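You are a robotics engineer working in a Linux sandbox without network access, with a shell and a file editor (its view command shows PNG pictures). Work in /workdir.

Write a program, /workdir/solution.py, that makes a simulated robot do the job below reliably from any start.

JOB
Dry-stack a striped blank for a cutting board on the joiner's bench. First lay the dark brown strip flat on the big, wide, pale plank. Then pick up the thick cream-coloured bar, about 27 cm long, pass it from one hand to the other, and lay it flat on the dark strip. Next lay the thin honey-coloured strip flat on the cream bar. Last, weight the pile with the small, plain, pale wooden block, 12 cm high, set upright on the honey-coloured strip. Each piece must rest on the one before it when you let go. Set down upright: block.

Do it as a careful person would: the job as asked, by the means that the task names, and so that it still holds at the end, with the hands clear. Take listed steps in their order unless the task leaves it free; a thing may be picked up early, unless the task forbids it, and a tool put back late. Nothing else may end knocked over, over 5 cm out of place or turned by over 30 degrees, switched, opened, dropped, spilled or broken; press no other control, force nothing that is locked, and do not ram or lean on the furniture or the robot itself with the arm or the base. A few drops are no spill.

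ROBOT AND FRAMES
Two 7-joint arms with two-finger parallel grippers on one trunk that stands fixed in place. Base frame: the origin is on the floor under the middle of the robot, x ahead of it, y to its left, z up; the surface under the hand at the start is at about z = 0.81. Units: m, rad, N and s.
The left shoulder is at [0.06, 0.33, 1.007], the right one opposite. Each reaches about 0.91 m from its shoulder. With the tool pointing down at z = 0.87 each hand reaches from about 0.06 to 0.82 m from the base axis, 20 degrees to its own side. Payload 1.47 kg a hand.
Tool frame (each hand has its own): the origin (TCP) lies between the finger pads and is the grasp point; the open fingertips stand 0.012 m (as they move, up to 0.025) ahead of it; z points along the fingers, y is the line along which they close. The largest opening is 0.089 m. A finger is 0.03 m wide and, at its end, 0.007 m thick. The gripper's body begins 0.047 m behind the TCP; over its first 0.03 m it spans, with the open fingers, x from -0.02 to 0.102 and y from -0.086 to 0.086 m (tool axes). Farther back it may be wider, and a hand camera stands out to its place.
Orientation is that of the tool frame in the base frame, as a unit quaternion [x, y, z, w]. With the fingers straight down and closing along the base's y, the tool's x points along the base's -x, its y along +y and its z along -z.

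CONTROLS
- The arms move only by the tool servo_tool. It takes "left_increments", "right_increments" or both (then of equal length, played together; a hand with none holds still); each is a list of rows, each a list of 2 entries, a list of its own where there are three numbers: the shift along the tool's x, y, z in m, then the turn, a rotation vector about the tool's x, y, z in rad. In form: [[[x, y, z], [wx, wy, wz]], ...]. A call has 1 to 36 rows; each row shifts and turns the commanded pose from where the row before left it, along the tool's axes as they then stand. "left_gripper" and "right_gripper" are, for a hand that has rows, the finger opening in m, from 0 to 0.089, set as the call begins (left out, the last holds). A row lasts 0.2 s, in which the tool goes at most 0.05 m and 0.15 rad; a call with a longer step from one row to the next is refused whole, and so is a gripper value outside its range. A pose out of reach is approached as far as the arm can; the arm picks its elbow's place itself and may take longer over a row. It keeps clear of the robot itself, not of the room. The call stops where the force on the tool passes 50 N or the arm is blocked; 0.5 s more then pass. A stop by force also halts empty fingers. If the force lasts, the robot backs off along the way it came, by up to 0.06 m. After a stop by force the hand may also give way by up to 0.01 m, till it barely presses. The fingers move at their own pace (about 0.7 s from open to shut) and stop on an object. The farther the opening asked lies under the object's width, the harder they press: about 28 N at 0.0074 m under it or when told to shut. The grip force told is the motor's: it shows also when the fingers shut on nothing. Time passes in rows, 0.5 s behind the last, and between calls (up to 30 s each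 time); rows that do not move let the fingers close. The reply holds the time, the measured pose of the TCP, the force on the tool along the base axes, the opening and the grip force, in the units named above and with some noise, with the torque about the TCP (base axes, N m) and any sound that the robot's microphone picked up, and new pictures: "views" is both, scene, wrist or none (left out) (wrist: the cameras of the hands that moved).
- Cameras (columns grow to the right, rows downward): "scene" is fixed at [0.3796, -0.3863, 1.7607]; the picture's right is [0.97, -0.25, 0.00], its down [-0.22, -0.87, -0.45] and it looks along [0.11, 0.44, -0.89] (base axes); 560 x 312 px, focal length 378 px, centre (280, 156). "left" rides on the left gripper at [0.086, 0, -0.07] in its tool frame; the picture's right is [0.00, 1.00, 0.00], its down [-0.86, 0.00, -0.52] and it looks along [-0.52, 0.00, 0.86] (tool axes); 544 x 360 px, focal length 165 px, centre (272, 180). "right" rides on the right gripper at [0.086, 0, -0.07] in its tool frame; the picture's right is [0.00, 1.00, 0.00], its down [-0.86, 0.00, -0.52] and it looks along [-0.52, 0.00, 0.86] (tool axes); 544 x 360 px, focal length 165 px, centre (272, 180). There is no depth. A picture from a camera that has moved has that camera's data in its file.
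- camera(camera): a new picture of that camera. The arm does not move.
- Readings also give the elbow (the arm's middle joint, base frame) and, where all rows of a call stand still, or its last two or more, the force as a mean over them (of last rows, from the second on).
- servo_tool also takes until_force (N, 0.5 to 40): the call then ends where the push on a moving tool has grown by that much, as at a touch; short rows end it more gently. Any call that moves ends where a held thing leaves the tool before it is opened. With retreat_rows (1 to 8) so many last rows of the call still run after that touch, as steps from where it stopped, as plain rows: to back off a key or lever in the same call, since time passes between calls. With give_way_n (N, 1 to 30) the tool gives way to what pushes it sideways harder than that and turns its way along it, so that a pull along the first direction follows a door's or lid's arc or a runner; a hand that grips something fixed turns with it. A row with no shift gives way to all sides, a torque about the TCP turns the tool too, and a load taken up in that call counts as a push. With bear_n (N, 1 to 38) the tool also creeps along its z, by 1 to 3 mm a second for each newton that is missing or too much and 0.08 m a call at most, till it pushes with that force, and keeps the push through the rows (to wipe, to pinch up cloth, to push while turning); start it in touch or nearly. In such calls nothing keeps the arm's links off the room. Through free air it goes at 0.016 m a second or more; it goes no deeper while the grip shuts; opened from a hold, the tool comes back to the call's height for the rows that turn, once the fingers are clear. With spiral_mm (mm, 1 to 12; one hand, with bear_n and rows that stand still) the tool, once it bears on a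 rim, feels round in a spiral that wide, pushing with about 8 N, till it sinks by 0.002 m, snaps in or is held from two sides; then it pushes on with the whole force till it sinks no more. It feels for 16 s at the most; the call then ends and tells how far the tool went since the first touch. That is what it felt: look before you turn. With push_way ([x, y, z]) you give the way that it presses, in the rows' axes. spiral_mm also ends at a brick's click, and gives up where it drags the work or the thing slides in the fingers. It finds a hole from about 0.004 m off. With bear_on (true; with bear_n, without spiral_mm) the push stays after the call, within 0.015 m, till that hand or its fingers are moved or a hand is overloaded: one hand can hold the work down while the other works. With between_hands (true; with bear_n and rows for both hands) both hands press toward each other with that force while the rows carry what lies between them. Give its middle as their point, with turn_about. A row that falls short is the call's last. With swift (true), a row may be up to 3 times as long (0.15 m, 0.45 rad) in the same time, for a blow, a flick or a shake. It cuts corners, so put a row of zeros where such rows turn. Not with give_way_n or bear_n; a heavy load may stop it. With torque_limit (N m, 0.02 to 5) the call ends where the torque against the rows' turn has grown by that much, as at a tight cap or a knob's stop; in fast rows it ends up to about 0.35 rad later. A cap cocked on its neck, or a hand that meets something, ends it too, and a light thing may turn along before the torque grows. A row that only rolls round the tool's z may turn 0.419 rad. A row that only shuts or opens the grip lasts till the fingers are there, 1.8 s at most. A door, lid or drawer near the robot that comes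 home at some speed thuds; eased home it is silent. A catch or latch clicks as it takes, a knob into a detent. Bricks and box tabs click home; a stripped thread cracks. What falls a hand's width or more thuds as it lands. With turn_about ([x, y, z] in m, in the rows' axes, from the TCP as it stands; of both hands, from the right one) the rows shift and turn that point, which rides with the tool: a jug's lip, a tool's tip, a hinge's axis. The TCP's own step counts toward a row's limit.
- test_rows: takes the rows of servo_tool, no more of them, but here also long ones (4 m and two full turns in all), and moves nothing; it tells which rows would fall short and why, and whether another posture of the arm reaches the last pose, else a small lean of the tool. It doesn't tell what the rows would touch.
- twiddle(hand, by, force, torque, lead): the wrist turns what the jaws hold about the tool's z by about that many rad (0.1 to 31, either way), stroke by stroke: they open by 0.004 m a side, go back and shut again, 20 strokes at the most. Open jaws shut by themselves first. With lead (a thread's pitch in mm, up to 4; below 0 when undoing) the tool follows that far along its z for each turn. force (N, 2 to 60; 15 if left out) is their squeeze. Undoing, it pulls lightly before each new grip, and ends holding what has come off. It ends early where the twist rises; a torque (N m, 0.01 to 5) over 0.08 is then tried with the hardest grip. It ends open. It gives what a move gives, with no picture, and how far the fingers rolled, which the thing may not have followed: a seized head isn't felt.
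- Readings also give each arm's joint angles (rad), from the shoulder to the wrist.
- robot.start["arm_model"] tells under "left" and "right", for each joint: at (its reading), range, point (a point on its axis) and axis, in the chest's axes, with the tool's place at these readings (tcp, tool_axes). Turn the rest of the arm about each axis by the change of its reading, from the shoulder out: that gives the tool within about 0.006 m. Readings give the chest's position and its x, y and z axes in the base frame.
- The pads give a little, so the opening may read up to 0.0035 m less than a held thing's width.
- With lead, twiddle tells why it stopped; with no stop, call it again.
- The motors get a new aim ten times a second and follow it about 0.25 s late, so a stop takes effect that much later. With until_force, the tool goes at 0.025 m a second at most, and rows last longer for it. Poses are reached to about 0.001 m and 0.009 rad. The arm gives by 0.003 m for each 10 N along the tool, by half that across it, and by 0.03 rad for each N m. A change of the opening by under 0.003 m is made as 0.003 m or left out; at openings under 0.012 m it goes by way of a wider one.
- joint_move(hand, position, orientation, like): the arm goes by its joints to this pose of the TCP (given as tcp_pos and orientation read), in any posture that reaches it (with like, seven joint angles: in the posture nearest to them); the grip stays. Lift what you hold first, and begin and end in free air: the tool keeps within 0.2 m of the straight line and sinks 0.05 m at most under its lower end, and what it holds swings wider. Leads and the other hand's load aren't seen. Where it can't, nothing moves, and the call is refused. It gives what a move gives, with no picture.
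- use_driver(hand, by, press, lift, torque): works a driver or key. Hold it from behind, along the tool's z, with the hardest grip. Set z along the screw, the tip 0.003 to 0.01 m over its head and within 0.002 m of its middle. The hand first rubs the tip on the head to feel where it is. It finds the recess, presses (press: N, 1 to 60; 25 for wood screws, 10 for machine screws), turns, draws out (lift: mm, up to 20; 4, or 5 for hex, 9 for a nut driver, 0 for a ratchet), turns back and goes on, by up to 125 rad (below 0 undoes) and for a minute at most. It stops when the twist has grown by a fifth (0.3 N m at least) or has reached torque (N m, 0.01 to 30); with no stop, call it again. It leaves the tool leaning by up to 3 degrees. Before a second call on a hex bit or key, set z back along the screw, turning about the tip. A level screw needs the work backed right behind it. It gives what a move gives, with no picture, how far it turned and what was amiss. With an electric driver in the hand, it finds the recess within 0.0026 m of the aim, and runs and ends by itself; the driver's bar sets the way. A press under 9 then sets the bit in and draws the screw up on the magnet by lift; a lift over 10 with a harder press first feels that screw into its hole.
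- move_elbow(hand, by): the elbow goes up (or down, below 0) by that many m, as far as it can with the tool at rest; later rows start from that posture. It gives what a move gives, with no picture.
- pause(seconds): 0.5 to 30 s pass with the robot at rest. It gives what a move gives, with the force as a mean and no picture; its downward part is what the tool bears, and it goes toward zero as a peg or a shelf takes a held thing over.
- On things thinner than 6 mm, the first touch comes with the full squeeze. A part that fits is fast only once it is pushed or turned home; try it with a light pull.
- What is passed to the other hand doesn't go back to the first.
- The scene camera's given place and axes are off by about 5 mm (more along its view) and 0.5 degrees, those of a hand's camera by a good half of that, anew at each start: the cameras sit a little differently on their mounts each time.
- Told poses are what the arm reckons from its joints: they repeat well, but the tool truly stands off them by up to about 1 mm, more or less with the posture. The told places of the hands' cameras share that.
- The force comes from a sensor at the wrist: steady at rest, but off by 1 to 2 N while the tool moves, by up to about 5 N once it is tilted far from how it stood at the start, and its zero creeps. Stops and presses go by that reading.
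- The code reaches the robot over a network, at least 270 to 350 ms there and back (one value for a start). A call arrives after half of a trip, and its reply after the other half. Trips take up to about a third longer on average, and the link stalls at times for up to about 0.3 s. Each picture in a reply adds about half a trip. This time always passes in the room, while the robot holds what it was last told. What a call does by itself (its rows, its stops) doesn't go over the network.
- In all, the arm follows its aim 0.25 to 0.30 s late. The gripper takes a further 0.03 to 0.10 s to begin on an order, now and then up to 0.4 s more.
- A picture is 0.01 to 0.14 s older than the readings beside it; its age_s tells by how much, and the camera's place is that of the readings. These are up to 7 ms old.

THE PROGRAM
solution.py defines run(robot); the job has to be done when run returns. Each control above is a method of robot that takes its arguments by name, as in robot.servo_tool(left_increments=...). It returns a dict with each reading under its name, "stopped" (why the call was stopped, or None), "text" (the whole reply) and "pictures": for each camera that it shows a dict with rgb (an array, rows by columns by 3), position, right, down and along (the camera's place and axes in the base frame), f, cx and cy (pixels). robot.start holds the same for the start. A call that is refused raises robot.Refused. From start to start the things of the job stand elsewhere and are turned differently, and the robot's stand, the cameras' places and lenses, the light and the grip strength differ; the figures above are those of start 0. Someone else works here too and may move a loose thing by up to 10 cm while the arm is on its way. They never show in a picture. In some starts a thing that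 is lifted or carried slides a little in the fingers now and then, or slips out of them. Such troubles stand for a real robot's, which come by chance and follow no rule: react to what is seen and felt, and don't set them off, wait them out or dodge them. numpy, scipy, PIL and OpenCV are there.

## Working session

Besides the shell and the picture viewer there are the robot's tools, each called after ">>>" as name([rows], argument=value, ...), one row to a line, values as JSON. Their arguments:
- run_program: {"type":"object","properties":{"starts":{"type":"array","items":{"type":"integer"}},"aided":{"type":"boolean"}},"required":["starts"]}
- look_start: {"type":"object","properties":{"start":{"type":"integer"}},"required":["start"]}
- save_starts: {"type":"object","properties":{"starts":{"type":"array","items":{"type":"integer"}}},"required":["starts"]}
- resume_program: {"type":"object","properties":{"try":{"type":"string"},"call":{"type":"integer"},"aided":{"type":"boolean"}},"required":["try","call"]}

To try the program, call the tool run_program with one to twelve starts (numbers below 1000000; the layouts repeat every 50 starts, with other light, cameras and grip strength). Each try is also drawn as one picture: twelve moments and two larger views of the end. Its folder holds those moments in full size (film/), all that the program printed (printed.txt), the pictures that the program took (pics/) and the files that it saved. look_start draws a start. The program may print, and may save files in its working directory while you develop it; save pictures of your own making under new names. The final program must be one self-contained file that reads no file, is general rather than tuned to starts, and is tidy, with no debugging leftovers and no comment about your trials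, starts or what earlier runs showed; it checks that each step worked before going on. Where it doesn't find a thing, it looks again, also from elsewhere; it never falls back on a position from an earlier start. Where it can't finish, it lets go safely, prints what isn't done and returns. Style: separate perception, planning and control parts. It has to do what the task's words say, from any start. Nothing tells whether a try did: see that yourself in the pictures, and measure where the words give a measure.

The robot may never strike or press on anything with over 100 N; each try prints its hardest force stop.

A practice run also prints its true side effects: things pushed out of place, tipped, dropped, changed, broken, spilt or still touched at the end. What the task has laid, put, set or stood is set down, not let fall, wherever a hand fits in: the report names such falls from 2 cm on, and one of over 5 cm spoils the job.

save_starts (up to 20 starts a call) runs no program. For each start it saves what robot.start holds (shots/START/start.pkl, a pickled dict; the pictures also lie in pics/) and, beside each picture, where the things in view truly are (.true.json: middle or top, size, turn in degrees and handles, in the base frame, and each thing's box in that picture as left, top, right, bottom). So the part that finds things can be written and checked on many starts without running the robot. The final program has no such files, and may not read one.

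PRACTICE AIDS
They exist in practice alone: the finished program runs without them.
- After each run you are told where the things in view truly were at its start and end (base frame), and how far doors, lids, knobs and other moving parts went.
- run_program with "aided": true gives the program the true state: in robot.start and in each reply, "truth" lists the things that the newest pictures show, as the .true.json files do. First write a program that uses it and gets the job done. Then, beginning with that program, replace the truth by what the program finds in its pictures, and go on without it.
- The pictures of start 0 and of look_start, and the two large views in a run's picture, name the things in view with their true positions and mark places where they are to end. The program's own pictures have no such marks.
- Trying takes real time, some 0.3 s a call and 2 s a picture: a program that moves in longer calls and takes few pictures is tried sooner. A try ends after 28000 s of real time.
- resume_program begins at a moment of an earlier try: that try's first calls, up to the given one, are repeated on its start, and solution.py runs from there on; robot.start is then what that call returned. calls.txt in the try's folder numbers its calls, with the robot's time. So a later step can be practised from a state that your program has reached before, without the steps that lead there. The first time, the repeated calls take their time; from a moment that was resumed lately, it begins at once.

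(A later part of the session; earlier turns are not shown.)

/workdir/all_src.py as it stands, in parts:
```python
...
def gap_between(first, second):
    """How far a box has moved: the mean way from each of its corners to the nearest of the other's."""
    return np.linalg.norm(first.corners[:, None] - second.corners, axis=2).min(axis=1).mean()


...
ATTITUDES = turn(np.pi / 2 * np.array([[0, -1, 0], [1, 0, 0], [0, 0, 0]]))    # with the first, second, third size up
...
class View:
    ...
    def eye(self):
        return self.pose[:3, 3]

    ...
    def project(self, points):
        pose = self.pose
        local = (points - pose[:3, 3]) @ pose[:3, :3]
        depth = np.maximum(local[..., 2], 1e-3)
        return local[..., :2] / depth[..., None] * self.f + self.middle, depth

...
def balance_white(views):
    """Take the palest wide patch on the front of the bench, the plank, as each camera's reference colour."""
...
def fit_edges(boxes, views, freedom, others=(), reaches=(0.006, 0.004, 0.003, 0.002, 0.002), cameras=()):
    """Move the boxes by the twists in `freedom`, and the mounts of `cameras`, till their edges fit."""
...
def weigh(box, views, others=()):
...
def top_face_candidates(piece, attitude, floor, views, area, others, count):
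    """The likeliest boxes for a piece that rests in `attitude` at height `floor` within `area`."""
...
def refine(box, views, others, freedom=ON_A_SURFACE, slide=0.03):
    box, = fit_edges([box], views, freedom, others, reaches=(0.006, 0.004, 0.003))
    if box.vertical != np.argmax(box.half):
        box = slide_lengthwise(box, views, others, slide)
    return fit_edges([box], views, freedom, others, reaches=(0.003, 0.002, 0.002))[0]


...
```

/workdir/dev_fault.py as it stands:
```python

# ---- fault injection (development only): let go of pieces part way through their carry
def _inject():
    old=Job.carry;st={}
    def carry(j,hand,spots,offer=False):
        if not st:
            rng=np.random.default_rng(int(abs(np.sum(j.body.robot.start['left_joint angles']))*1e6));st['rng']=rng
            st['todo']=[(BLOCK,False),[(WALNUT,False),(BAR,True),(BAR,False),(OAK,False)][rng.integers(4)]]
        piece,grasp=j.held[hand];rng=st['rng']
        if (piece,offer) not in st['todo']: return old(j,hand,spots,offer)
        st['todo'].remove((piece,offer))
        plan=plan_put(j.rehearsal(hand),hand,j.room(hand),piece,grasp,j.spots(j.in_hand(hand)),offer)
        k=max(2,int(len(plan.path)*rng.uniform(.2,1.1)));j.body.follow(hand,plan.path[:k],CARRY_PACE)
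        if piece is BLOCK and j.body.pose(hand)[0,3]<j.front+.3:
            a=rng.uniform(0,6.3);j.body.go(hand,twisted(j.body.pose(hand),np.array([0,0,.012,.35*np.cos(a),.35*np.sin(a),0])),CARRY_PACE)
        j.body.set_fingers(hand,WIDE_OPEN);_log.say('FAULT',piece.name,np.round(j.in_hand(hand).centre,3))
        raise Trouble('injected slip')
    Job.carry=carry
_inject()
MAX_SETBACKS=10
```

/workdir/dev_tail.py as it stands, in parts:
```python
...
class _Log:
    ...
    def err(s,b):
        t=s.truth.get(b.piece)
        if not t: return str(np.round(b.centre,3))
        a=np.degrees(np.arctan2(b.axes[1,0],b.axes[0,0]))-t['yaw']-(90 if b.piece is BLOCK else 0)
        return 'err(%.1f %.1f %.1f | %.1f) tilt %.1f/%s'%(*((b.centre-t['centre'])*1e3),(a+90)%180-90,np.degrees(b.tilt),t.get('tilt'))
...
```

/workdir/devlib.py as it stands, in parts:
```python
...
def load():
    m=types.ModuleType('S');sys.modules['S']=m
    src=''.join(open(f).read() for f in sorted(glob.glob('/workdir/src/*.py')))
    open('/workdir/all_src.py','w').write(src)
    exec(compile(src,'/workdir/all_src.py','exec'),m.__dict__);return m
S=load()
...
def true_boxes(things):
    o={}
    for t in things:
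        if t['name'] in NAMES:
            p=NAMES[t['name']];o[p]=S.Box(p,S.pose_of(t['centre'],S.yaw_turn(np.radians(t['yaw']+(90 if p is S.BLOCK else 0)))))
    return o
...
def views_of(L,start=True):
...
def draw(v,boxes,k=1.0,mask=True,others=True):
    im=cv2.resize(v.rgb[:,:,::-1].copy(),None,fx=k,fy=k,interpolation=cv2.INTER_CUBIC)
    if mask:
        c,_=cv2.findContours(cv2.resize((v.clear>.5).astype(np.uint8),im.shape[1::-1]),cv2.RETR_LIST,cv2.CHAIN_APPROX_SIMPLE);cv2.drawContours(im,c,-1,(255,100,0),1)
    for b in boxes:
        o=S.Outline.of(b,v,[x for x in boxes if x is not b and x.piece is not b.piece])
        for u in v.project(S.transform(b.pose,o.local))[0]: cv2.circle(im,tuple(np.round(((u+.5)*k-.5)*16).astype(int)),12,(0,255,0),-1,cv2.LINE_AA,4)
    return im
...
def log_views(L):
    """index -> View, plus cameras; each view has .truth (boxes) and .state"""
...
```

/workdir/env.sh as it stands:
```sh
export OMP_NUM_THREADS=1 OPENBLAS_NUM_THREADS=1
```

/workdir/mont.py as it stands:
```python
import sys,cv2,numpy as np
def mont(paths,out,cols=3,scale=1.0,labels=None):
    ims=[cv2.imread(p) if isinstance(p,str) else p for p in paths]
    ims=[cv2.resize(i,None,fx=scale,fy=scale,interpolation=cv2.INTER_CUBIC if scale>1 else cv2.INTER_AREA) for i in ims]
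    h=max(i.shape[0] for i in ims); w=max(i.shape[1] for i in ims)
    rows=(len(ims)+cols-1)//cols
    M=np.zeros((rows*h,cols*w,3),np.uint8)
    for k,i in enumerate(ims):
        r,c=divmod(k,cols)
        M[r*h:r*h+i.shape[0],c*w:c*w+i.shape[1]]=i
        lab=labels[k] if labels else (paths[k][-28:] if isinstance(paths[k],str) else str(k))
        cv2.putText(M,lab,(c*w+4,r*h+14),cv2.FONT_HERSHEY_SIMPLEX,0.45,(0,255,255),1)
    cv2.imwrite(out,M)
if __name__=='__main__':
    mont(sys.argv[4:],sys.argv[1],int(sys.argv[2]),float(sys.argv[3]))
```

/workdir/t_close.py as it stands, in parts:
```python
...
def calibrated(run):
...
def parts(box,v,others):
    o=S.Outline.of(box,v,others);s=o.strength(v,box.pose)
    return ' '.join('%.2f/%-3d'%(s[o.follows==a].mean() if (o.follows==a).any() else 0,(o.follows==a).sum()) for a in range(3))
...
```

```bash
cd /workdir && . ./env.sh && cat > t_103.py <<'E'
from t_close import *
from mont import mont
run=sys.argv[1];last=int(sys.argv[2])
ev=lambda e:'e%.2f t%.2f s%.2f=%.2f'%(e.edges,e.tint,e.seen,e.score)
L,V,cams=calibrated(run)
idx=[k for k in sorted(V) if k<=last][-12:];vs=[V[k]() for k in idx];tb={}
for v in vs: tb.update(v.truth)
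oth=[b for p,b in tb.items() if p is not S.BLOCK];b=S.refine(tb[S.BLOCK],vs,oth)
print(err(b,tb[S.BLOCK]),ev(S.weigh(b,vs,oth)),[c.mount.round(4) for c in cams.values()])
T=[]
for v in vs:
    print(v.hand,ev(S.weigh(b,[v],oth)),parts(b,v,oth))
    u=v.project(b.centre)[0].astype(int)
    if 0<u[0]<544 and 0<u[1]<360:
        for im in (draw(v,[],3,False),draw(v,[b],3,False)):
            T.append(cv2.getRectSubPix(im,(330,330),tuple(map(float,u*3))))
mont(T,'v/a.png',6,1.0)
for c in S.top_face_candidates(S.BLOCK,np.eye(3),S.BENCH_Z,vs,S.BENCH_AREA,oth,8):
    r=S.refine(c,vs,oth);print(err(c,tb[S.BLOCK]),err(r,tb[S.BLOCK]),ev(S.weigh(r,vs,oth)))
E
python3 t_103.py 016_start103 28
```

```text
(  2.4   1.5  0.3) e0.31 t0.95 s1.00=0.31 [array([-0.0001,  0.002 ,  0.0029,  0.0072,  0.0061,  0.0008]), array([ 0.0004,  0.0022,  0.0005,  0.0041,  0.0026, -0.0015])]
left e0.07 t0.50 s0.00=0.03 0.06/2   0.37/1   0.02/2  
left e0.12 t0.88 s0.43=0.11 0.10/18  0.24/7   0.09/34 
left e0.10 t0.50 s0.17=0.05 0.18/8   0.05/6   0.09/24 
left e0.28 t0.96 s1.00=0.28 0.49/27  0.09/15  0.25/45 
left e0.35 t0.96 s1.00=0.35 0.62/18  0.08/15  0.37/30 
left e0.24 t0.94 s1.00=0.24 0.56/27  0.10/15  0.10/45 
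right e0.37 t0.92 s1.00=0.37 0.31/27  0.58/10  0.35/30 
right e0.35 t0.93 s1.00=0.35 0.34/27  0.45/10  0.35/30 
right e0.35 t0.92 s1.00=0.35 0.30/27  0.45/15  0.36/45 
right e0.33 t0.92 s1.00=0.33 0.06/27  0.54/15  0.44/45 
right e0.33 t0.91 s1.00=0.33 0.07/27  0.54/15  0.44/45 
right e0.32 t0.94 s1.00=0.32 0.06/27  0.60/15  0.38/45 
( -1.0  -2.0 -2.0) ( -0.8  -2.1  1.0) e0.32 t0.95 s1.00=0.32
(-349.0 594.0 43.0) (-349.7 596.3 42.7) e0.29 t0.88 s0.57=0.29
(-25.0 382.0 -71.0) (-24.8 383.3 -70.2) e0.15 t0.83 s0.90=0.15
(-17.0 406.0 -71.0) (-15.5 404.8 -70.1) e0.16 t0.75 s0.73=0.16
(-85.0 462.0 -56.0) (-86.1 464.7 -54.3) e0.33 t0.76 s0.57=0.33
(-109.0 454.0 -83.0) (-111.4 454.6 -77.5) e0.22 t0.61 s1.00=0.20
(-101.0 494.0 -47.0) (-98.2 504.6 -45.6) e0.20 t0.89 s1.00=0.20
(-101.0 478.0 -29.0) (-100.1 475.1 -30.3) e0.22 t0.88 s0.77=0.22
```

View /workdir/v/a.png

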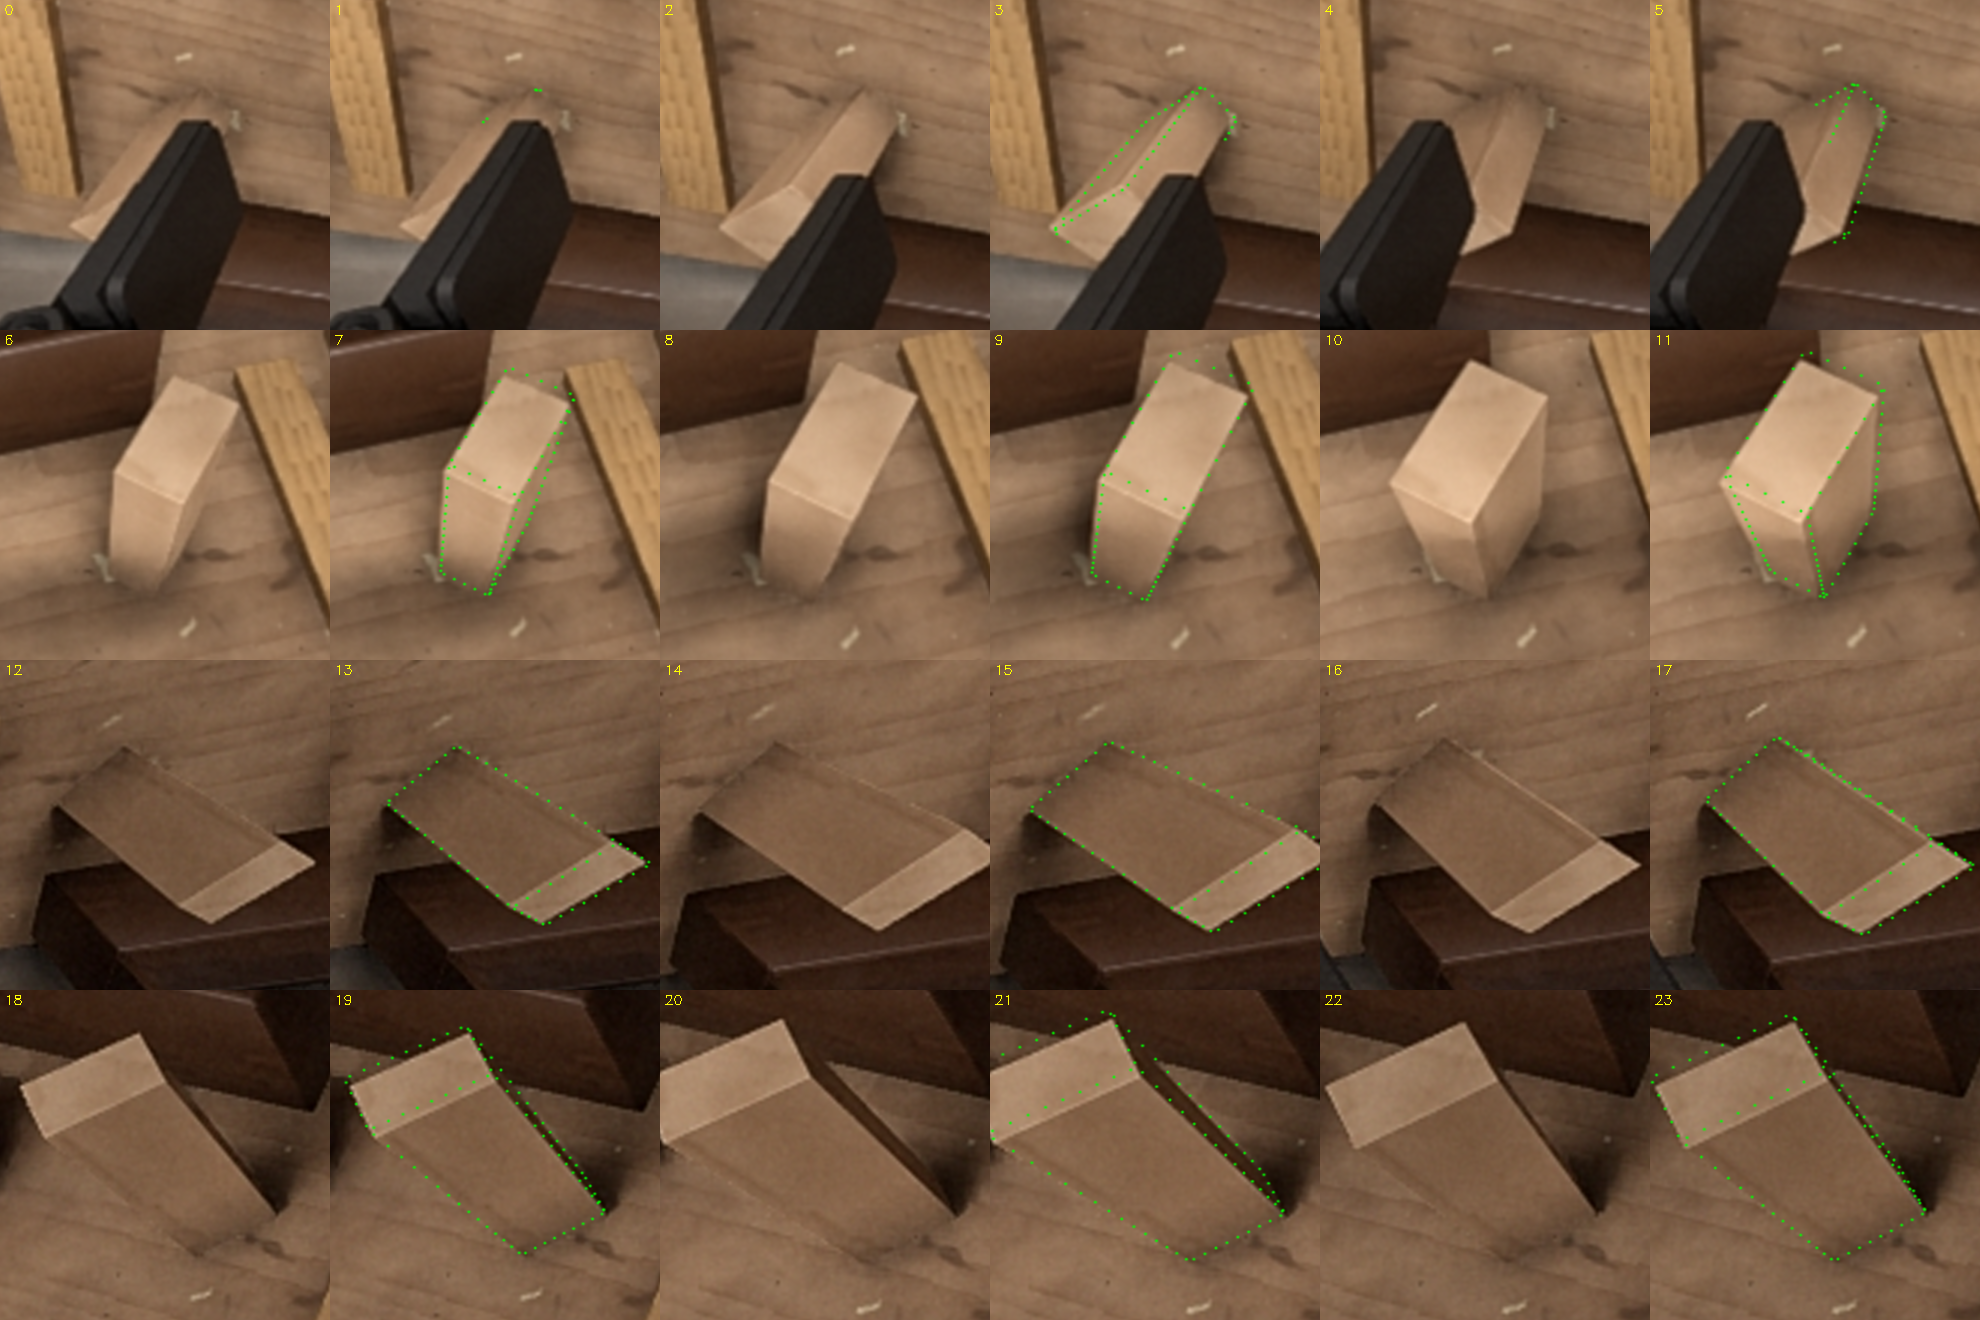

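```bash
cd /workdir && . ./env.sh && cat > mkset.py <<'E'
"""Benchmark: first surveys with mounts fitted on the true boxes; true and phantom boxes."""
from devlib import *
import os,time
def first_survey(run):
    L=load_log(run)
    if len(L[0])==2:
        vs,cams=views_of(L,False);tb={}
        for _,r in L: tb.update(true_boxes(r.get('truth') or []))
    else:
        V,cams=log_views(L);vs=[V[i]() for i in sorted(V)[:12]];tb={}
        for v in vs: tb.update(v.truth)
    S.balance_white(vs);return vs,cams,tb
def load_log(run):
    L=pickle.load(open(f'runs/{run}/log.pkl','rb'))
    for e in L:
        for p in e[-1].get('pictures',{}).values():
            if p['rgb'].ndim<3: p['rgb']=cv2.imdecode(p['rgb'],1)
    return L
RUNS=[os.path.basename(os.path.dirname(f)) for f in sorted(glob.glob('runs/01[1-9]*/log.pkl')+glob.glob('runs/0[2-9]*/log.pkl'))]
seen=set();RUNS=[r for r in RUNS[::-1] if not (r[4:] in seen or seen.add(r[4:]))][::-1]
if __name__=='__main__':
  for run in RUNS[int(sys.argv[1])::2]:
    if os.path.exists(f'runs/{run}/set.pkl'): continue
    vs,cams,tb=first_survey(run);C=list(cams.values());t=time.time()
    T=S.fit_edges([tb[p] for p in S.PILE],vs,S.ON_A_SURFACE,cameras=C,reaches=(.008,.006,.005,.004,.003,.002,.002))
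    out=[]
    for b in T:
        oth=[o for o in T if o is not b];out.append((b.piece.name,b.pose,True))
        if b.piece is S.PLANK: continue
        for att,floor,n in ([(S.ATTITUDES[2],.81,6),(S.ATTITUDES[0],.81,3),(S.ATTITUDES[1],.81,3),(S.ATTITUDES[1],.83,3)] if b.piece is S.BLOCK else [(np.eye(3),.81,4)]):
            for c in S.top_face_candidates(b.piece,att,floor,vs,S.BENCH_AREA,oth,n):
                r=S.refine(S.fit_edges([c],vs,S.ON_A_SURFACE,oth,S.WIDE_REACHES)[0],vs,oth)
                if S.gap_between(r,b)>.02: out.append((b.piece.name,r.pose,False))
    pickle.dump(dict(mounts=[c.mount for c in C],boxes=out),open(f'runs/{run}/set.pkl','wb'))
    print(run,[c.mount.round(4).tolist() for c in C],'%.2f'%S.weigh(T[4],vs,T[:4]).score,'%.0fs'%(time.time()-t),flush=True)
E
python3 -c "
from mkset import *
print(len(RUNS),RUNS)"; (python3 mkset.py 0 > v/o1.txt 2>&1 &  python3 mkset.py 1 > v/o2.txt 2>&1; wait); cat v/o1.txt v/o2.txt
```

```text
39 ['011_start10', '011_start14', '011_start25', '011_start30', '012_start0', '012_start2', '012_start26', '012_start38', '013_start11', '013_start4', '013_start5', '013_start7', '014_start1', '014_start12', '014_start13', '014_start15', '014_start8', '015_start16', '015_start18', '015_start19', '015_start20', '015_start21', '015_start23', '015_start24', '015_start27', '015_start28', '015_start29', '015_start31', '015_start6', '016_start103', '016_start109', '016_start17', '016_start32', '016_start33', '016_start34', '016_start35', '016_start36', '016_start37', '016_start39']
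Still running in the background as job /tmp/bash_jobs.1000/da9760693789 (pid 7745).
```

```bash
cd /workdir && cat v/o1.txt v/o2.txt; grep "block\|##" runs/016_start17/dev.txt | cut -c1-150 | sed -n '8,30p'; echo; grep "block\|##" runs/016_start35/dev.txt | cut -c1-150 | tail -32; echo; grep -B8 "fell short" runs/016_start32/dev.txt | cut -c1-170
```

```text
011_start10 [[-0.0016, -0.0003, -0.0036, -0.0014, 0.0003, -0.0055], [0.0045, -0.0029, 0.0074, -0.0099, -0.0082, -0.0047]] 0.42 22s
011_start25 [[-0.0009, -0.0021, 0.004, 0.0044, 0.0017, -0.0024], [0.0022, 0.0017, 0.0022, 0.001, -0.0014, -0.0019]] 0.49 22s
012_start0 [[-0.0001, 0.0019, 0.0013, 0.003, -0.0016, -0.0022], [-0.0022, 0.0023, -0.0075, 0.0036, 0.0057, -0.0094]] 0.49 27s
012_start26 [[0.002, 0.0017, 0.0007, -0.0018, -0.0024, -0.0049], [-0.0016, 0.0026, -0.0019, 0.003, -0.0002, -0.0029]] 0.51 24s
013_start11 [[-0.0018, 0.0008, 0.0042, 0.0006, -0.0064, -0.0012], [-0.0005, 0.002, 0.002, 0.0012, -0.0032, -0.0015]] 0.49 27s
013_start5 [[0.0005, 0.0006, -0.0036, -0.0, -0.0067, -0.0015], [0.0021, 0.0008, -0.0061, 0.0054, 0.0042, 0.0005]] 0.49 30s
014_start1 [[0.0003, 0.0029, -0.0011, -0.0038, 0.0008, -0.0076], [0.0023, 0.003, 0.0052, 0.0002, 0.0004, -0.0026]] 0.43 29s
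014_start13 [[0.0038, -0.0028, 0.0039, 0.001, -0.0033, -0.0066], [0.0016, -0.0, 0.003, 0.0035, 0.0009, -0.0114]] 0.50 28s
014_start8 [[-0.0004, 0.0011, -0.0009, -0.0024, 0.0002, -0.0005], [0.0002, 0.0042, -0.005, 0.0018, -0.0011, 0.0007]] 0.49 26s
015_start18 [[-0.0002, 0.0002, -0.0012, 0.0044, -0.0002, 0.0002], [-0.0021, 0.0032, 0.0017, 0.0033, 0.0032, 0.0015]] 0.45 23s
015_start20 [[0.0008, -0.0003, 0.0019, -0.0041, -0.0028, 0.0017], [-0.0006, -0.001, -0.0029, 0.0027, -0.0006, 0.0033]] 0.44 27s
015_start23 [[-0.0023, 0.0002, 0.0018, -0.0058, -0.0031, -0.0053], [0.003, 0.0024, 0.0027, -0.0031, -0.0025, -0.0088]] 0.53 24s
015_start27 [[-0.0004, -0.0, -0.002, -0.0001, -0.0001, -0.0038], [0.0011, -0.0009, -0.0008, 0.0005, 0.0093, -0.0064]] 0.53 26s
015_start29 [[0.001, -0.002, 0.0027, -0.0018, -0.0032, -0.0065], [-0.0011, -0.0005, -0.0019, 0.0006, 0.0049, -0.0045]] 0.47 26s
015_start6 [[0.0004, -0.0, -0.0015, 0.006, -0.0032, 0.0005], [-0.0003, 0.0005, -0.0034, 0.0039, -0.0031, 0.0051]] 0.44 30s
016_start109 [[0.0003, -0.0002, -0.0021, 0.0023, 0.0023, 0.0001], [-0.0023, 0.0017, -0.006, 0.0021, -0.0001, -0.004]] 0.50 30s
016_start32 [[0.0013, 0.0007, -0.0038, 0.0034, -0.0015, 0.0006], [-0.0006, -0.0004, -0.0029, 0.0025, 0.001, -0.0006]] 0.53 28s
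016_start34 [[-0.0017, 0.0008, 0.0065, -0.0044, -0.0016, -0.0014], [-0.0007, -0.0009, -0.0001, 0.0006, 0.0047, 0.0004]] 0.51 32s
016_start36 [[-0.0017, -0.0005, -0.0016, -0.0025, -0.0027, -0.0045], [0.0003, 0.0038, -0.0, 0.0022, 0.0049, -0.004]] 0.45 27s
016_start39 [[0.0024, 0.003, 0.0023, 0.0014, -0.0026, -0.0059], [0.0003, 0.0036, 0.0043, -0.0035, 0.0013, -0.0038]] 0.44 22s
011_start14 [[0.0045, -0.0001, 0.0006, 0.0048, 0.0006, -0.0023], [-0.0007, 0.0031, -0.0031, 0.006, 0.0039, 0.0008]] 0.41 37s
011_start30 [[0.0002, -0.0006, 0.0016, -0.0017, 0.0015, 0.001], [-0.0002, -0.002, -0.0003, 0.0048, 0.0024, -0.0055]] 0.45 26s
012_start2 [[0.0003, -0.0046, -0.0002, -0.0028, 0.0021, 0.0018], [-0.0017, 0.0025, -0.0044, 0.0031, 0.0016, -0.0001]] 0.47 23s
012_start38 [[-0.0026, -0.001, 0.0056, -0.0, 0.0041, 0.0027], [-0.0021, 0.0007, -0.0006, 0.0015, 0.002, 0.0004]] 0.51 26s
013_start4 [[-0.0007, 0.0008, -0.003, -0.0015, -0.0009, 0.0021], [-0.0, 0.0007, 0.0019, 0.0021, 0.0054, 0.0017]] 0.44 30s
013_start7 [[0.0007, 0.0013, -0.0055, -0.0066, -0.0007, -0.0071], [-0.0004, 0.0016, -0.0039, -0.0017, 0.0024, -0.0103]] 0.54 28s
014_start12 [[0.0007, 0.0004, 0.0076, 0.0031, -0.0018, -0.0067], [0.0024, 0.0015, -0.0047, 0.0002, -0.001, -0.0]] 0.50 29s
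014_start15 [[0.0026, 0.0019, 0.0013, 0.0088, -0.0006, -0.0021], [-0.0014, 0.0033, -0.0021, 0.0035, 0.0014, -0.0026]] 0.40 29s
015_start16 [[0.0011, -0.0006, 0.0012, -0.005, 0.0025, -0.0006], [-0.0003, 0.001, 0.0026, 0.0064, -0.0016, 0.006]] 0.45 24s
015_start19 [[0.0035, 0.0016, -0.0016, 0.0003, 0.0007, -0.0025], [-0.0004, -0.0036, 0.0027, -0.0023, 0.0026, -0.0001]] 0.54 27s
015_start21 [[-0.0004, -0.0, 0.0009, 0.0047, 0.0055, 0.0018], [-0.0024, 0.0012, -0.0051, 0.0009, 0.0018, 0.0045]] 0.47 23s
015_start24 [[-0.0003, 0.0005, -0.006, 0.0075, 0.0026, 0.0004], [-0.0011, 0.0019, -0.0052, 0.0025, 0.0011, 0.0007]] 0.45 23s
015_start28 [[-0.0017, -0.001, -0.0025, -0.0004, 0.0041, -0.0021], [-0.0011, 0.0009, -0.005, -0.0044, -0.0084, -0.0006]] 0.49 23s
015_start31 [[-0.0029, -0.008, -0.0023, -0.0131, 0.0051, 0.0002], [0.0018, -0.0019, -0.0016, -0.0001, 0.0012, 0.003]] 0.43 28s
016_start103 [[0.0041, 0.0019, 0.0015, 0.0082, 0.0041, -0.0018], [0.0007, 0.0005, -0.0026, -0.0003, 0.0008, -0.0033]] 0.43 27s
016_start17 [[-0.0003, 0.0002, -0.0007, 0.001, 0.0016, 0.0031], [0.0003, 0.0002, 0.0044, 0.001, 0.0047, 0.0039]] 0.44 27s
016_start33 [[-0.0019, 0.0009, -0.0003, 0.0012, -0.0009, 0.0014], [-0.0003, 0.0018, 0.0, 0.004, 0.0008, 0.0076]] 0.43 29s
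016_start35 [[0.0019, 0.0045, -0.0025, 0.0035, 0.0, -0.0065], [-0.0002, 0.0012, 0.0008, 0.0008, 0.0006, -0.0036]] 0.54 31s
016_start37 [[0.0009, 0.0007, 0.0017, 0.004, 0.005, -0.0021], [-0.0005, -0.001, 0.0033, 0.0045, -0.0008, 0.0001]] 0.52 25s
162 plan_pick block right 1.3 None [0.5s]
164 relocate block 1v moved 2.3 err(-0.3 -1.1 0.0 | -0.0) tilt 0.0/0 e0.51 t0.85 s1.00 =0.51 [0.0s]
167 nudge block moved 0.4 err(-0.4 -0.8 0.0 | 0.3) tilt 0.0/0 e0.50 t0.51 s1.00 =0.41 [0.0s]
175 FAULT block [0.44  0.17  0.985]
175 ## Setback: injected slip.
207 relocate block 12v moved 1.3 err(31.4 4.2 -3.0 | 1.4) tilt 0.0/25 e0.14 t0.50 s1.00 =0.11 [1.4s]
207 find_fallen block err(-61.6 4.3 28.8 | -1.1) tilt 82.4/25 e0.30 t0.59 s1.00 =0.26 [38.2s]
207 find_fallen block err(-77.2 534.9 -23.0 | -81.8) tilt 0.0/25 e0.28 t0.86 s0.53 =0.28 [80.5s]
207 ## Setback: the block was not found.
239 relocate block 12v moved 2.8 err(30.0 6.7 -3.0 | 2.7) tilt 0.0/25 e0.13 t0.69 s1.00 =0.13 [1.9s]
239 find_fallen block err(64.9 88.0 -28.0 | -0.0) tilt 90.0/25 e0.19 t0.67 s1.00 =0.19 [41.9s]
239 find_fallen block err(-74.3 538.4 -63.0 | -84.5) tilt 90.0/25 e0.24 t0.87 s1.00 =0.24 [52.9s]
239 ## Setback: the block was not found.
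271 relocate block 12v moved 2.8 err(31.4 2.6 -3.0 | 0.5) tilt 0.0/25 e0.11 t0.50 s1.00 =0.09 [1.3s]
271 find_fallen block err(151.3 242.8 -63.0 | -4.7) tilt 90.0/25 e0.23 t0.66 s1.00 =0.22 [35.6s]
271 find_fallen block err(-82.7 539.7 -63.0 | -79.7) tilt 90.0/25 e0.33 t0.89 s0.83 =0.33 [55.4s]
271 ## Setback: the block was not found.
303 relocate block 12v moved 2.7 err(30.5 3.0 -3.0 | 1.1) tilt 0.0/25 e0.15 t0.48 s1.00 =0.11 [1.5s]
303 find_fallen block err(-60.9 7.5 28.3 | 0.3) tilt 81.9/25 e0.26 t0.61 s1.00 =0.24 [38.2s]
303 find_fallen block err(-77.4 538.0 -63.0 | -81.9) tilt 90.0/25 e0.29 t0.85 s1.00 =0.29 [70.3s]
303 ## Setback: the block was not found.
335 relocate block 12v moved 2.6 err(29.8 4.3 -3.0 | 2.0) tilt 0.0/25 e0.13 t0.67 s1.00 =0.13 [2.0s]
335 find_fallen block err(-105.1 -34.5 -3.0 | -88.3) tilt 0.0/25 e0.29 t0.40 s0.67 =0.20 [44.1s]

211 nudge block moved 0.2 err(-0.4 5.6 0.0 | 0.0) tilt 0.0/0 e0.33 t0.62 s1.00 =0.30 [0.0s]
214 TRUTH block [0.763, 0.12, 0.87] 170.0 -> [0.765, 0.124, 0.87] 170.0 0
219 FAULT block [0.632 0.158 0.967]
219 ## Setback: injected slip.
251 relocate block 12v moved 2.9 err(-20.0 -109.6 25.0 | -42.0) tilt 0.0/90 e0.09 t0.69 s1.00 =0.08 [1.8s]
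251 find_fallen block err(2.3 -2.7 0.0 | -1.1) tilt 90.0/90 e0.33 t0.89 s1.00 =0.33 [50.9s]
251 find_fallen block err(2.3 -2.7 0.0 | -1.1) tilt 90.0/90 e0.33 t0.89 s1.00 =0.33 [69.3s]
251 ## Setback: the block was not found.
283 relocate block 12v moved 3.2 err(-19.5 -107.2 25.0 | -42.5) tilt 0.0/90 e0.07 t0.78 s1.00 =0.07 [1.4s]
283 find_fallen block err(3.0 -2.1 0.0 | -1.1) tilt 90.0/90 e0.30 t0.89 s1.00 =0.30 [35.2s]
283 find_fallen block err(-251.4 -733.8 -15.0 | -32.0) tilt 90.0/90 e0.32 t0.78 s1.00 =0.32 [56.7s]
283 ## Setback: the block was not found.
315 relocate block 12v moved 2.8 err(-17.0 -109.6 25.0 | -39.1) tilt 0.0/90 e0.07 t0.63 s1.00 =0.07 [1.5s]
315 find_fallen block err(1.4 -2.2 0.0 | 0.1) tilt 90.0/90 e0.33 t0.90 s1.00 =0.33 [38.8s]
315 find_fallen block err(-271.8 384.6 -15.0 | 53.5) tilt 90.0/90 e0.37 t0.87 s1.00 =0.37 [61.8s]
315 ## Setback: the block was not found.
347 relocate block 12v moved 2.1 err(-20.2 -109.1 25.0 | -41.0) tilt 0.0/90 e0.08 t0.68 s1.00 =0.08 [1.8s]
347 find_fallen block err(2.5 -2.7 0.0 | -1.2) tilt 90.0/90 e0.34 t0.89 s1.00 =0.34 [44.2s]
347 plan_pick block left 10.0 None [0.3s]
347 plan_pick block right 10.0 None [0.3s]
347 plan_pick block left 10.0 None [0.2s]
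347 plan_pick block right 10.0 None [0.2s]
349 relocate block 1v moved 5.0 err(5.5 1.2 0.0 | 1.0) tilt 90.0/90 e0.38 t0.82 s1.00 =0.38 [0.1s]
352 TRUTH block [0.652, 0.267, 0.845] -146.0 -> [0.63, 0.174, 0.845] -152.0 90
383 relocate block 12v moved 6.1 err(0.1 -3.1 0.0 | -0.3) tilt 90.0/90 e0.33 t0.93 s1.00 =0.33 [0.7s]
383 find_fallen block err(0.4 -2.9 0.0 | -0.4) tilt 90.0/90 e0.33 t0.93 s1.00 =0.33 [45.0s]
383 plan_pick block left 1.2 w40+34 off+2 lean12 camU [1.3s]
383 plan_pick block right 1.2 None [0.2s]
385 relocate block 1v moved 3.4 err(-3.2 -2.1 0.0 | -1.0) tilt 90.0/90 e0.43 t0.94 s1.00 =0.43 [0.1s]
388 nudge block moved 0.4 err(-3.2 -2.2 0.0 | -0.7) tilt 90.0/90 e0.41 t0.81 s1.00 =0.41 [0.0s]
409 relocate block 3v moved 1.5 err(-3.4 0.8 0.0 | 0.6) tilt 0.0/0 e0.48 t0.91 s1.00 =0.48 [0.1s]
409 ## The block is laid.

52 plan_pick cream bar right 1.8 w60+29 off-35 lean24 camU [1.1s]
52 plan_pick cream bar left 1.8 None [0.8s]
53  . r 24  [ 0.336 -0.288  1.088] F [ 0.1 -0.2 -0.2] op 0.0889 0N t139  
54  . r 24  [ 0.316 -0.21   0.947] F [-0.3  0.2 -0.3] op 0.0889 0N t144  
55 relocate cream bar 1v moved 0.4 err(-0.4 0.3 0.0 | -0.1) tilt 0.0/0 e0.68 t0.88 s1.00 =0.68 [0.1s]
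56  . r 1 {'right_gripper': 0.089} [ 0.316 -0.21   0.948] F [-0.3  0.2 -0.2] op 0.0889 0N t146  
57  . r 8  [ 0.328 -0.21   0.917] F [-0.2  0.6  0. ] op 0.0889 0N t148  
58  . r 5  [ 0.317 -0.209  0.947] F [-0.3  0.6 -0.2] op 0.0889 0N t150  
58 ## Setback: the right hand fell short of its goal.
```

```bash
cd /workdir && cat /tmp/bash_jobs.1000/da9760693789/stdout | tail -50; cat mkset.py; wc -l src/*.py; cat build.sh env.sh
```

```text
39 ['011_start10', '011_start14', '011_start25', '011_start30', '012_start0', '012_start2', '012_start26', '012_start38', '013_start11', '013_start4', '013_start5', '013_start7', '014_start1', '014_start12', '014_start13', '014_start15', '014_start8', '015_start16', '015_start18', '015_start19', '015_start20', '015_start21', '015_start23', '015_start24', '015_start27', '015_start28', '015_start29', '015_start31', '015_start6', '016_start103', '016_start109', '016_start17', '016_start32', '016_start33', '016_start34', '016_start35', '016_start36', '016_start37', '016_start39']
011_start10 [[-0.0016, -0.0003, -0.0036, -0.0014, 0.0003, -0.0055], [0.0045, -0.0029, 0.0074, -0.0099, -0.0082, -0.0047]] 0.42 22s
011_start25 [[-0.0009, -0.0021, 0.004, 0.0044, 0.0017, -0.0024], [0.0022, 0.0017, 0.0022, 0.001, -0.0014, -0.0019]] 0.49 22s
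012_start0 [[-0.0001, 0.0019, 0.0013, 0.003, -0.0016, -0.0022], [-0.0022, 0.0023, -0.0075, 0.0036, 0.0057, -0.0094]] 0.49 27s
012_start26 [[0.002, 0.0017, 0.0007, -0.0018, -0.0024, -0.0049], [-0.0016, 0.0026, -0.0019, 0.003, -0.0002, -0.0029]] 0.51 24s
013_start11 [[-0.0018, 0.0008, 0.0042, 0.0006, -0.0064, -0.0012], [-0.0005, 0.002, 0.002, 0.0012, -0.0032, -0.0015]] 0.49 27s
013_start5 [[0.0005, 0.0006, -0.0036, -0.0, -0.0067, -0.0015], [0.0021, 0.0008, -0.0061, 0.0054, 0.0042, 0.0005]] 0.49 30s
014_start1 [[0.0003, 0.0029, -0.0011, -0.0038, 0.0008, -0.0076], [0.0023, 0.003, 0.0052, 0.0002, 0.0004, -0.0026]] 0.43 29s
014_start13 [[0.0038, -0.0028, 0.0039, 0.001, -0.0033, -0.0066], [0.0016, -0.0, 0.003, 0.0035, 0.0009, -0.0114]] 0.50 28s
014_start8 [[-0.0004, 0.0011, -0.0009, -0.0024, 0.0002, -0.0005], [0.0002, 0.0042, -0.005, 0.0018, -0.0011, 0.0007]] 0.49 26s
015_start18 [[-0.0002, 0.0002, -0.0012, 0.0044, -0.0002, 0.0002], [-0.0021, 0.0032, 0.0017, 0.0033, 0.0032, 0.0015]] 0.45 23s
015_start20 [[0.0008, -0.0003, 0.0019, -0.0041, -0.0028, 0.0017], [-0.0006, -0.001, -0.0029, 0.0027, -0.0006, 0.0033]] 0.44 27s
015_start23 [[-0.0023, 0.0002, 0.0018, -0.0058, -0.0031, -0.0053], [0.003, 0.0024, 0.0027, -0.0031, -0.0025, -0.0088]] 0.53 24s
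015_start27 [[-0.0004, -0.0, -0.002, -0.0001, -0.0001, -0.0038], [0.0011, -0.0009, -0.0008, 0.0005, 0.0093, -0.0064]] 0.53 26s
015_start29 [[0.001, -0.002, 0.0027, -0.0018, -0.0032, -0.0065], [-0.0011, -0.0005, -0.0019, 0.0006, 0.0049, -0.0045]] 0.47 26s
015_start6 [[0.0004, -0.0, -0.0015, 0.006, -0.0032, 0.0005], [-0.0003, 0.0005, -0.0034, 0.0039, -0.0031, 0.0051]] 0.44 30s
016_start109 [[0.0003, -0.0002, -0.0021, 0.0023, 0.0023, 0.0001], [-0.0023, 0.0017, -0.006, 0.0021, -0.0001, -0.004]] 0.50 30s
016_start32 [[0.0013, 0.0007, -0.0038, 0.0034, -0.0015, 0.0006], [-0.0006, -0.0004, -0.0029, 0.0025, 0.001, -0.0006]] 0.53 28s
016_start34 [[-0.0017, 0.0008, 0.0065, -0.0044, -0.0016, -0.0014], [-0.0007, -0.0009, -0.0001, 0.0006, 0.0047, 0.0004]] 0.51 32s
016_start36 [[-0.0017, -0.0005, -0.0016, -0.0025, -0.0027, -0.0045], [0.0003, 0.0038, -0.0, 0.0022, 0.0049, -0.004]] 0.45 27s
016_start39 [[0.0024, 0.003, 0.0023, 0.0014, -0.0026, -0.0059], [0.0003, 0.0036, 0.0043, -0.0035, 0.0013, -0.0038]] 0.44 22s
011_start14 [[0.0045, -0.0001, 0.0006, 0.0048, 0.0006, -0.0023], [-0.0007, 0.0031, -0.0031, 0.006, 0.0039, 0.0008]] 0.41 37s
011_start30 [[0.0002, -0.0006, 0.0016, -0.0017, 0.0015, 0.001], [-0.0002, -0.002, -0.0003, 0.0048, 0.0024, -0.0055]] 0.45 26s
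012_start2 [[0.0003, -0.0046, -0.0002, -0.0028, 0.0021, 0.0018], [-0.0017, 0.0025, -0.0044, 0.0031, 0.0016, -0.0001]] 0.47 23s
012_start38 [[-0.0026, -0.001, 0.0056, -0.0, 0.0041, 0.0027], [-0.0021, 0.0007, -0.0006, 0.0015, 0.002, 0.0004]] 0.51 26s
013_start4 [[-0.0007, 0.0008, -0.003, -0.0015, -0.0009, 0.0021], [-0.0, 0.0007, 0.0019, 0.0021, 0.0054, 0.0017]] 0.44 30s
013_start7 [[0.0007, 0.0013, -0.0055, -0.0066, -0.0007, -0.0071], [-0.0004, 0.0016, -0.0039, -0.0017, 0.0024, -0.0103]] 0.54 28s
014_start12 [[0.0007, 0.0004, 0.0076, 0.0031, -0.0018, -0.0067], [0.0024, 0.0015, -0.0047, 0.0002, -0.001, -0.0]] 0.50 29s
014_start15 [[0.0026, 0.0019, 0.0013, 0.0088, -0.0006, -0.0021], [-0.0014, 0.0033, -0.0021, 0.0035, 0.0014, -0.0026]] 0.40 29s
015_start16 [[0.0011, -0.0006, 0.0012, -0.005, 0.0025, -0.0006], [-0.0003, 0.001, 0.0026, 0.0064, -0.0016, 0.006]] 0.45 24s
015_start19 [[0.0035, 0.0016, -0.0016, 0.0003, 0.0007, -0.0025], [-0.0004, -0.0036, 0.0027, -0.0023, 0.0026, -0.0001]] 0.54 27s
015_start21 [[-0.0004, -0.0, 0.0009, 0.0047, 0.0055, 0.0018], [-0.0024, 0.0012, -0.0051, 0.0009, 0.0018, 0.0045]] 0.47 23s
015_start24 [[-0.0003, 0.0005, -0.006, 0.0075, 0.0026, 0.0004], [-0.0011, 0.0019, -0.0052, 0.0025, 0.0011, 0.0007]] 0.45 23s
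015_start28 [[-0.0017, -0.001, -0.0025, -0.0004, 0.0041, -0.0021], [-0.0011, 0.0009, -0.005, -0.0044, -0.0084, -0.0006]] 0.49 23s
015_start31 [[-0.0029, -0.008, -0.0023, -0.0131, 0.0051, 0.0002], [0.0018, -0.0019, -0.0016, -0.0001, 0.0012, 0.003]] 0.43 28s
016_start103 [[0.0041, 0.0019, 0.0015, 0.0082, 0.0041, -0.0018], [0.0007, 0.0005, -0.0026, -0.0003, 0.0008, -0.0033]] 0.43 27s
016_start17 [[-0.0003, 0.0002, -0.0007, 0.001, 0.0016, 0.0031], [0.0003, 0.0002, 0.0044, 0.001, 0.0047, 0.0039]] 0.44 27s
016_start33 [[-0.0019, 0.0009, -0.0003, 0.0012, -0.0009, 0.0014], [-0.0003, 0.0018, 0.0, 0.004, 0.0008, 0.0076]] 0.43 29s
016_start35 [[0.0019, 0.0045, -0.0025, 0.0035, 0.0, -0.0065], [-0.0002, 0.0012, 0.0008, 0.0008, 0.0006, -0.0036]] 0.54 31s
016_start37 [[0.0009, 0.0007, 0.0017, 0.004, 0.005, -0.0021], [-0.0005, -0.001, 0.0033, 0.0045, -0.0008, 0.0001]] 0.52 25s
"""Benchmark: first surveys with mounts fitted on the true boxes; true and phantom boxes."""
from devlib import *
import os,time
def first_survey(run):
    L=load_log(run)
    if len(L[0])==2:
        vs,cams=views_of(L,False);tb={}
        for _,r in L: tb.update(true_boxes(r.get('truth') or []))
    else:
        V,cams=log_views(L);vs=[V[i]() for i in sorted(V)[:12]];tb={}
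        for v in vs: tb.update(v.truth)
    S.balance_white(vs);return vs,cams,tb
def load_log(run):
    L=pickle.load(open(f'runs/{run}/log.pkl','rb'))
    for e in L:
        for p in e[-1].get('pictures',{}).values():
            if p['rgb'].ndim<3: p['rgb']=cv2.imdecode(p['rgb'],1)
    return L
RUNS=[os.path.basename(os.path.dirname(f)) for f in sorted(glob.glob('runs/01[1-9]*/log.pkl')+glob.glob('runs/0[2-9]*/log.pkl'))]
seen=set();RUNS=[r for r in RUNS[::-1] if not (r[4:] in seen or seen.add(r[4:]))][::-1]
if __name__=='__main__':
  for run in RUNS[int(sys.argv[1])::2]:
    if os.path.exists(f'runs/{run}/set.pkl'): continue
    vs,cams,tb=first_survey(run);C=list(cams.values());t=time.time()
    T=S.fit_edges([tb[p] for p in S.PILE],vs,S.ON_A_SURFACE,cameras=C,reaches=(.008,.006,.005,.004,.003,.002,.002))
    out=[]
    for b in T:
        oth=[o for o in T if o is not b];out.append((b.piece.name,b.pose,True))
        if b.piece is S.PLANK: continue
        for att,floor,n in ([(S.ATTITUDES[2],.81,6),(S.ATTITUDES[0],.81,3),(S.ATTITUDES[1],.81,3),(S.ATTITUDES[1],.83,3)] if b.piece is S.BLOCK else [(np.eye(3),.81,4)]):
            for c in S.top_face_candidates(b.piece,att,floor,vs,S.BENCH_AREA,oth,n):
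                r=S.refine(S.fit_edges([c],vs,S.ON_A_SURFACE,oth,S.WIDE_REACHES)[0],vs,oth)
                if S.gap_between(r,b)>.02: out.append((b.piece.name,r.pose,False))
    pickle.dump(dict(mounts=[c.mount for c in C],boxes=out),open(f'runs/{run}/set.pkl','wb'))
    print(run,[c.mount.round(4).tolist() for c in C],'%.2f'%S.weigh(T[4],vs,T[:4]).score,'%.0fs'%(time.time()-t),flush=True)
   54 src/00_head.py
  258 src/10_geometry.py
  355 src/20_perception.py
  202 src/25_scene.py
  366 src/30_planning.py
  105 src/40_control.py
  385 src/50_job.py
 1725 total
#!/bin/sh
cd /workdir; cat src/*.py > solution.py
[ "$1" = final ] || cat dev_tail.py >> solution.py
[ "$1" = fault ] && cat dev_fault.py >> solution.py
python3 -c "import ast;ast.parse(open('solution.py').read())" && wc -l solution.py
export OMP_NUM_THREADS=1 OPENBLAS_NUM_THREADS=1
```

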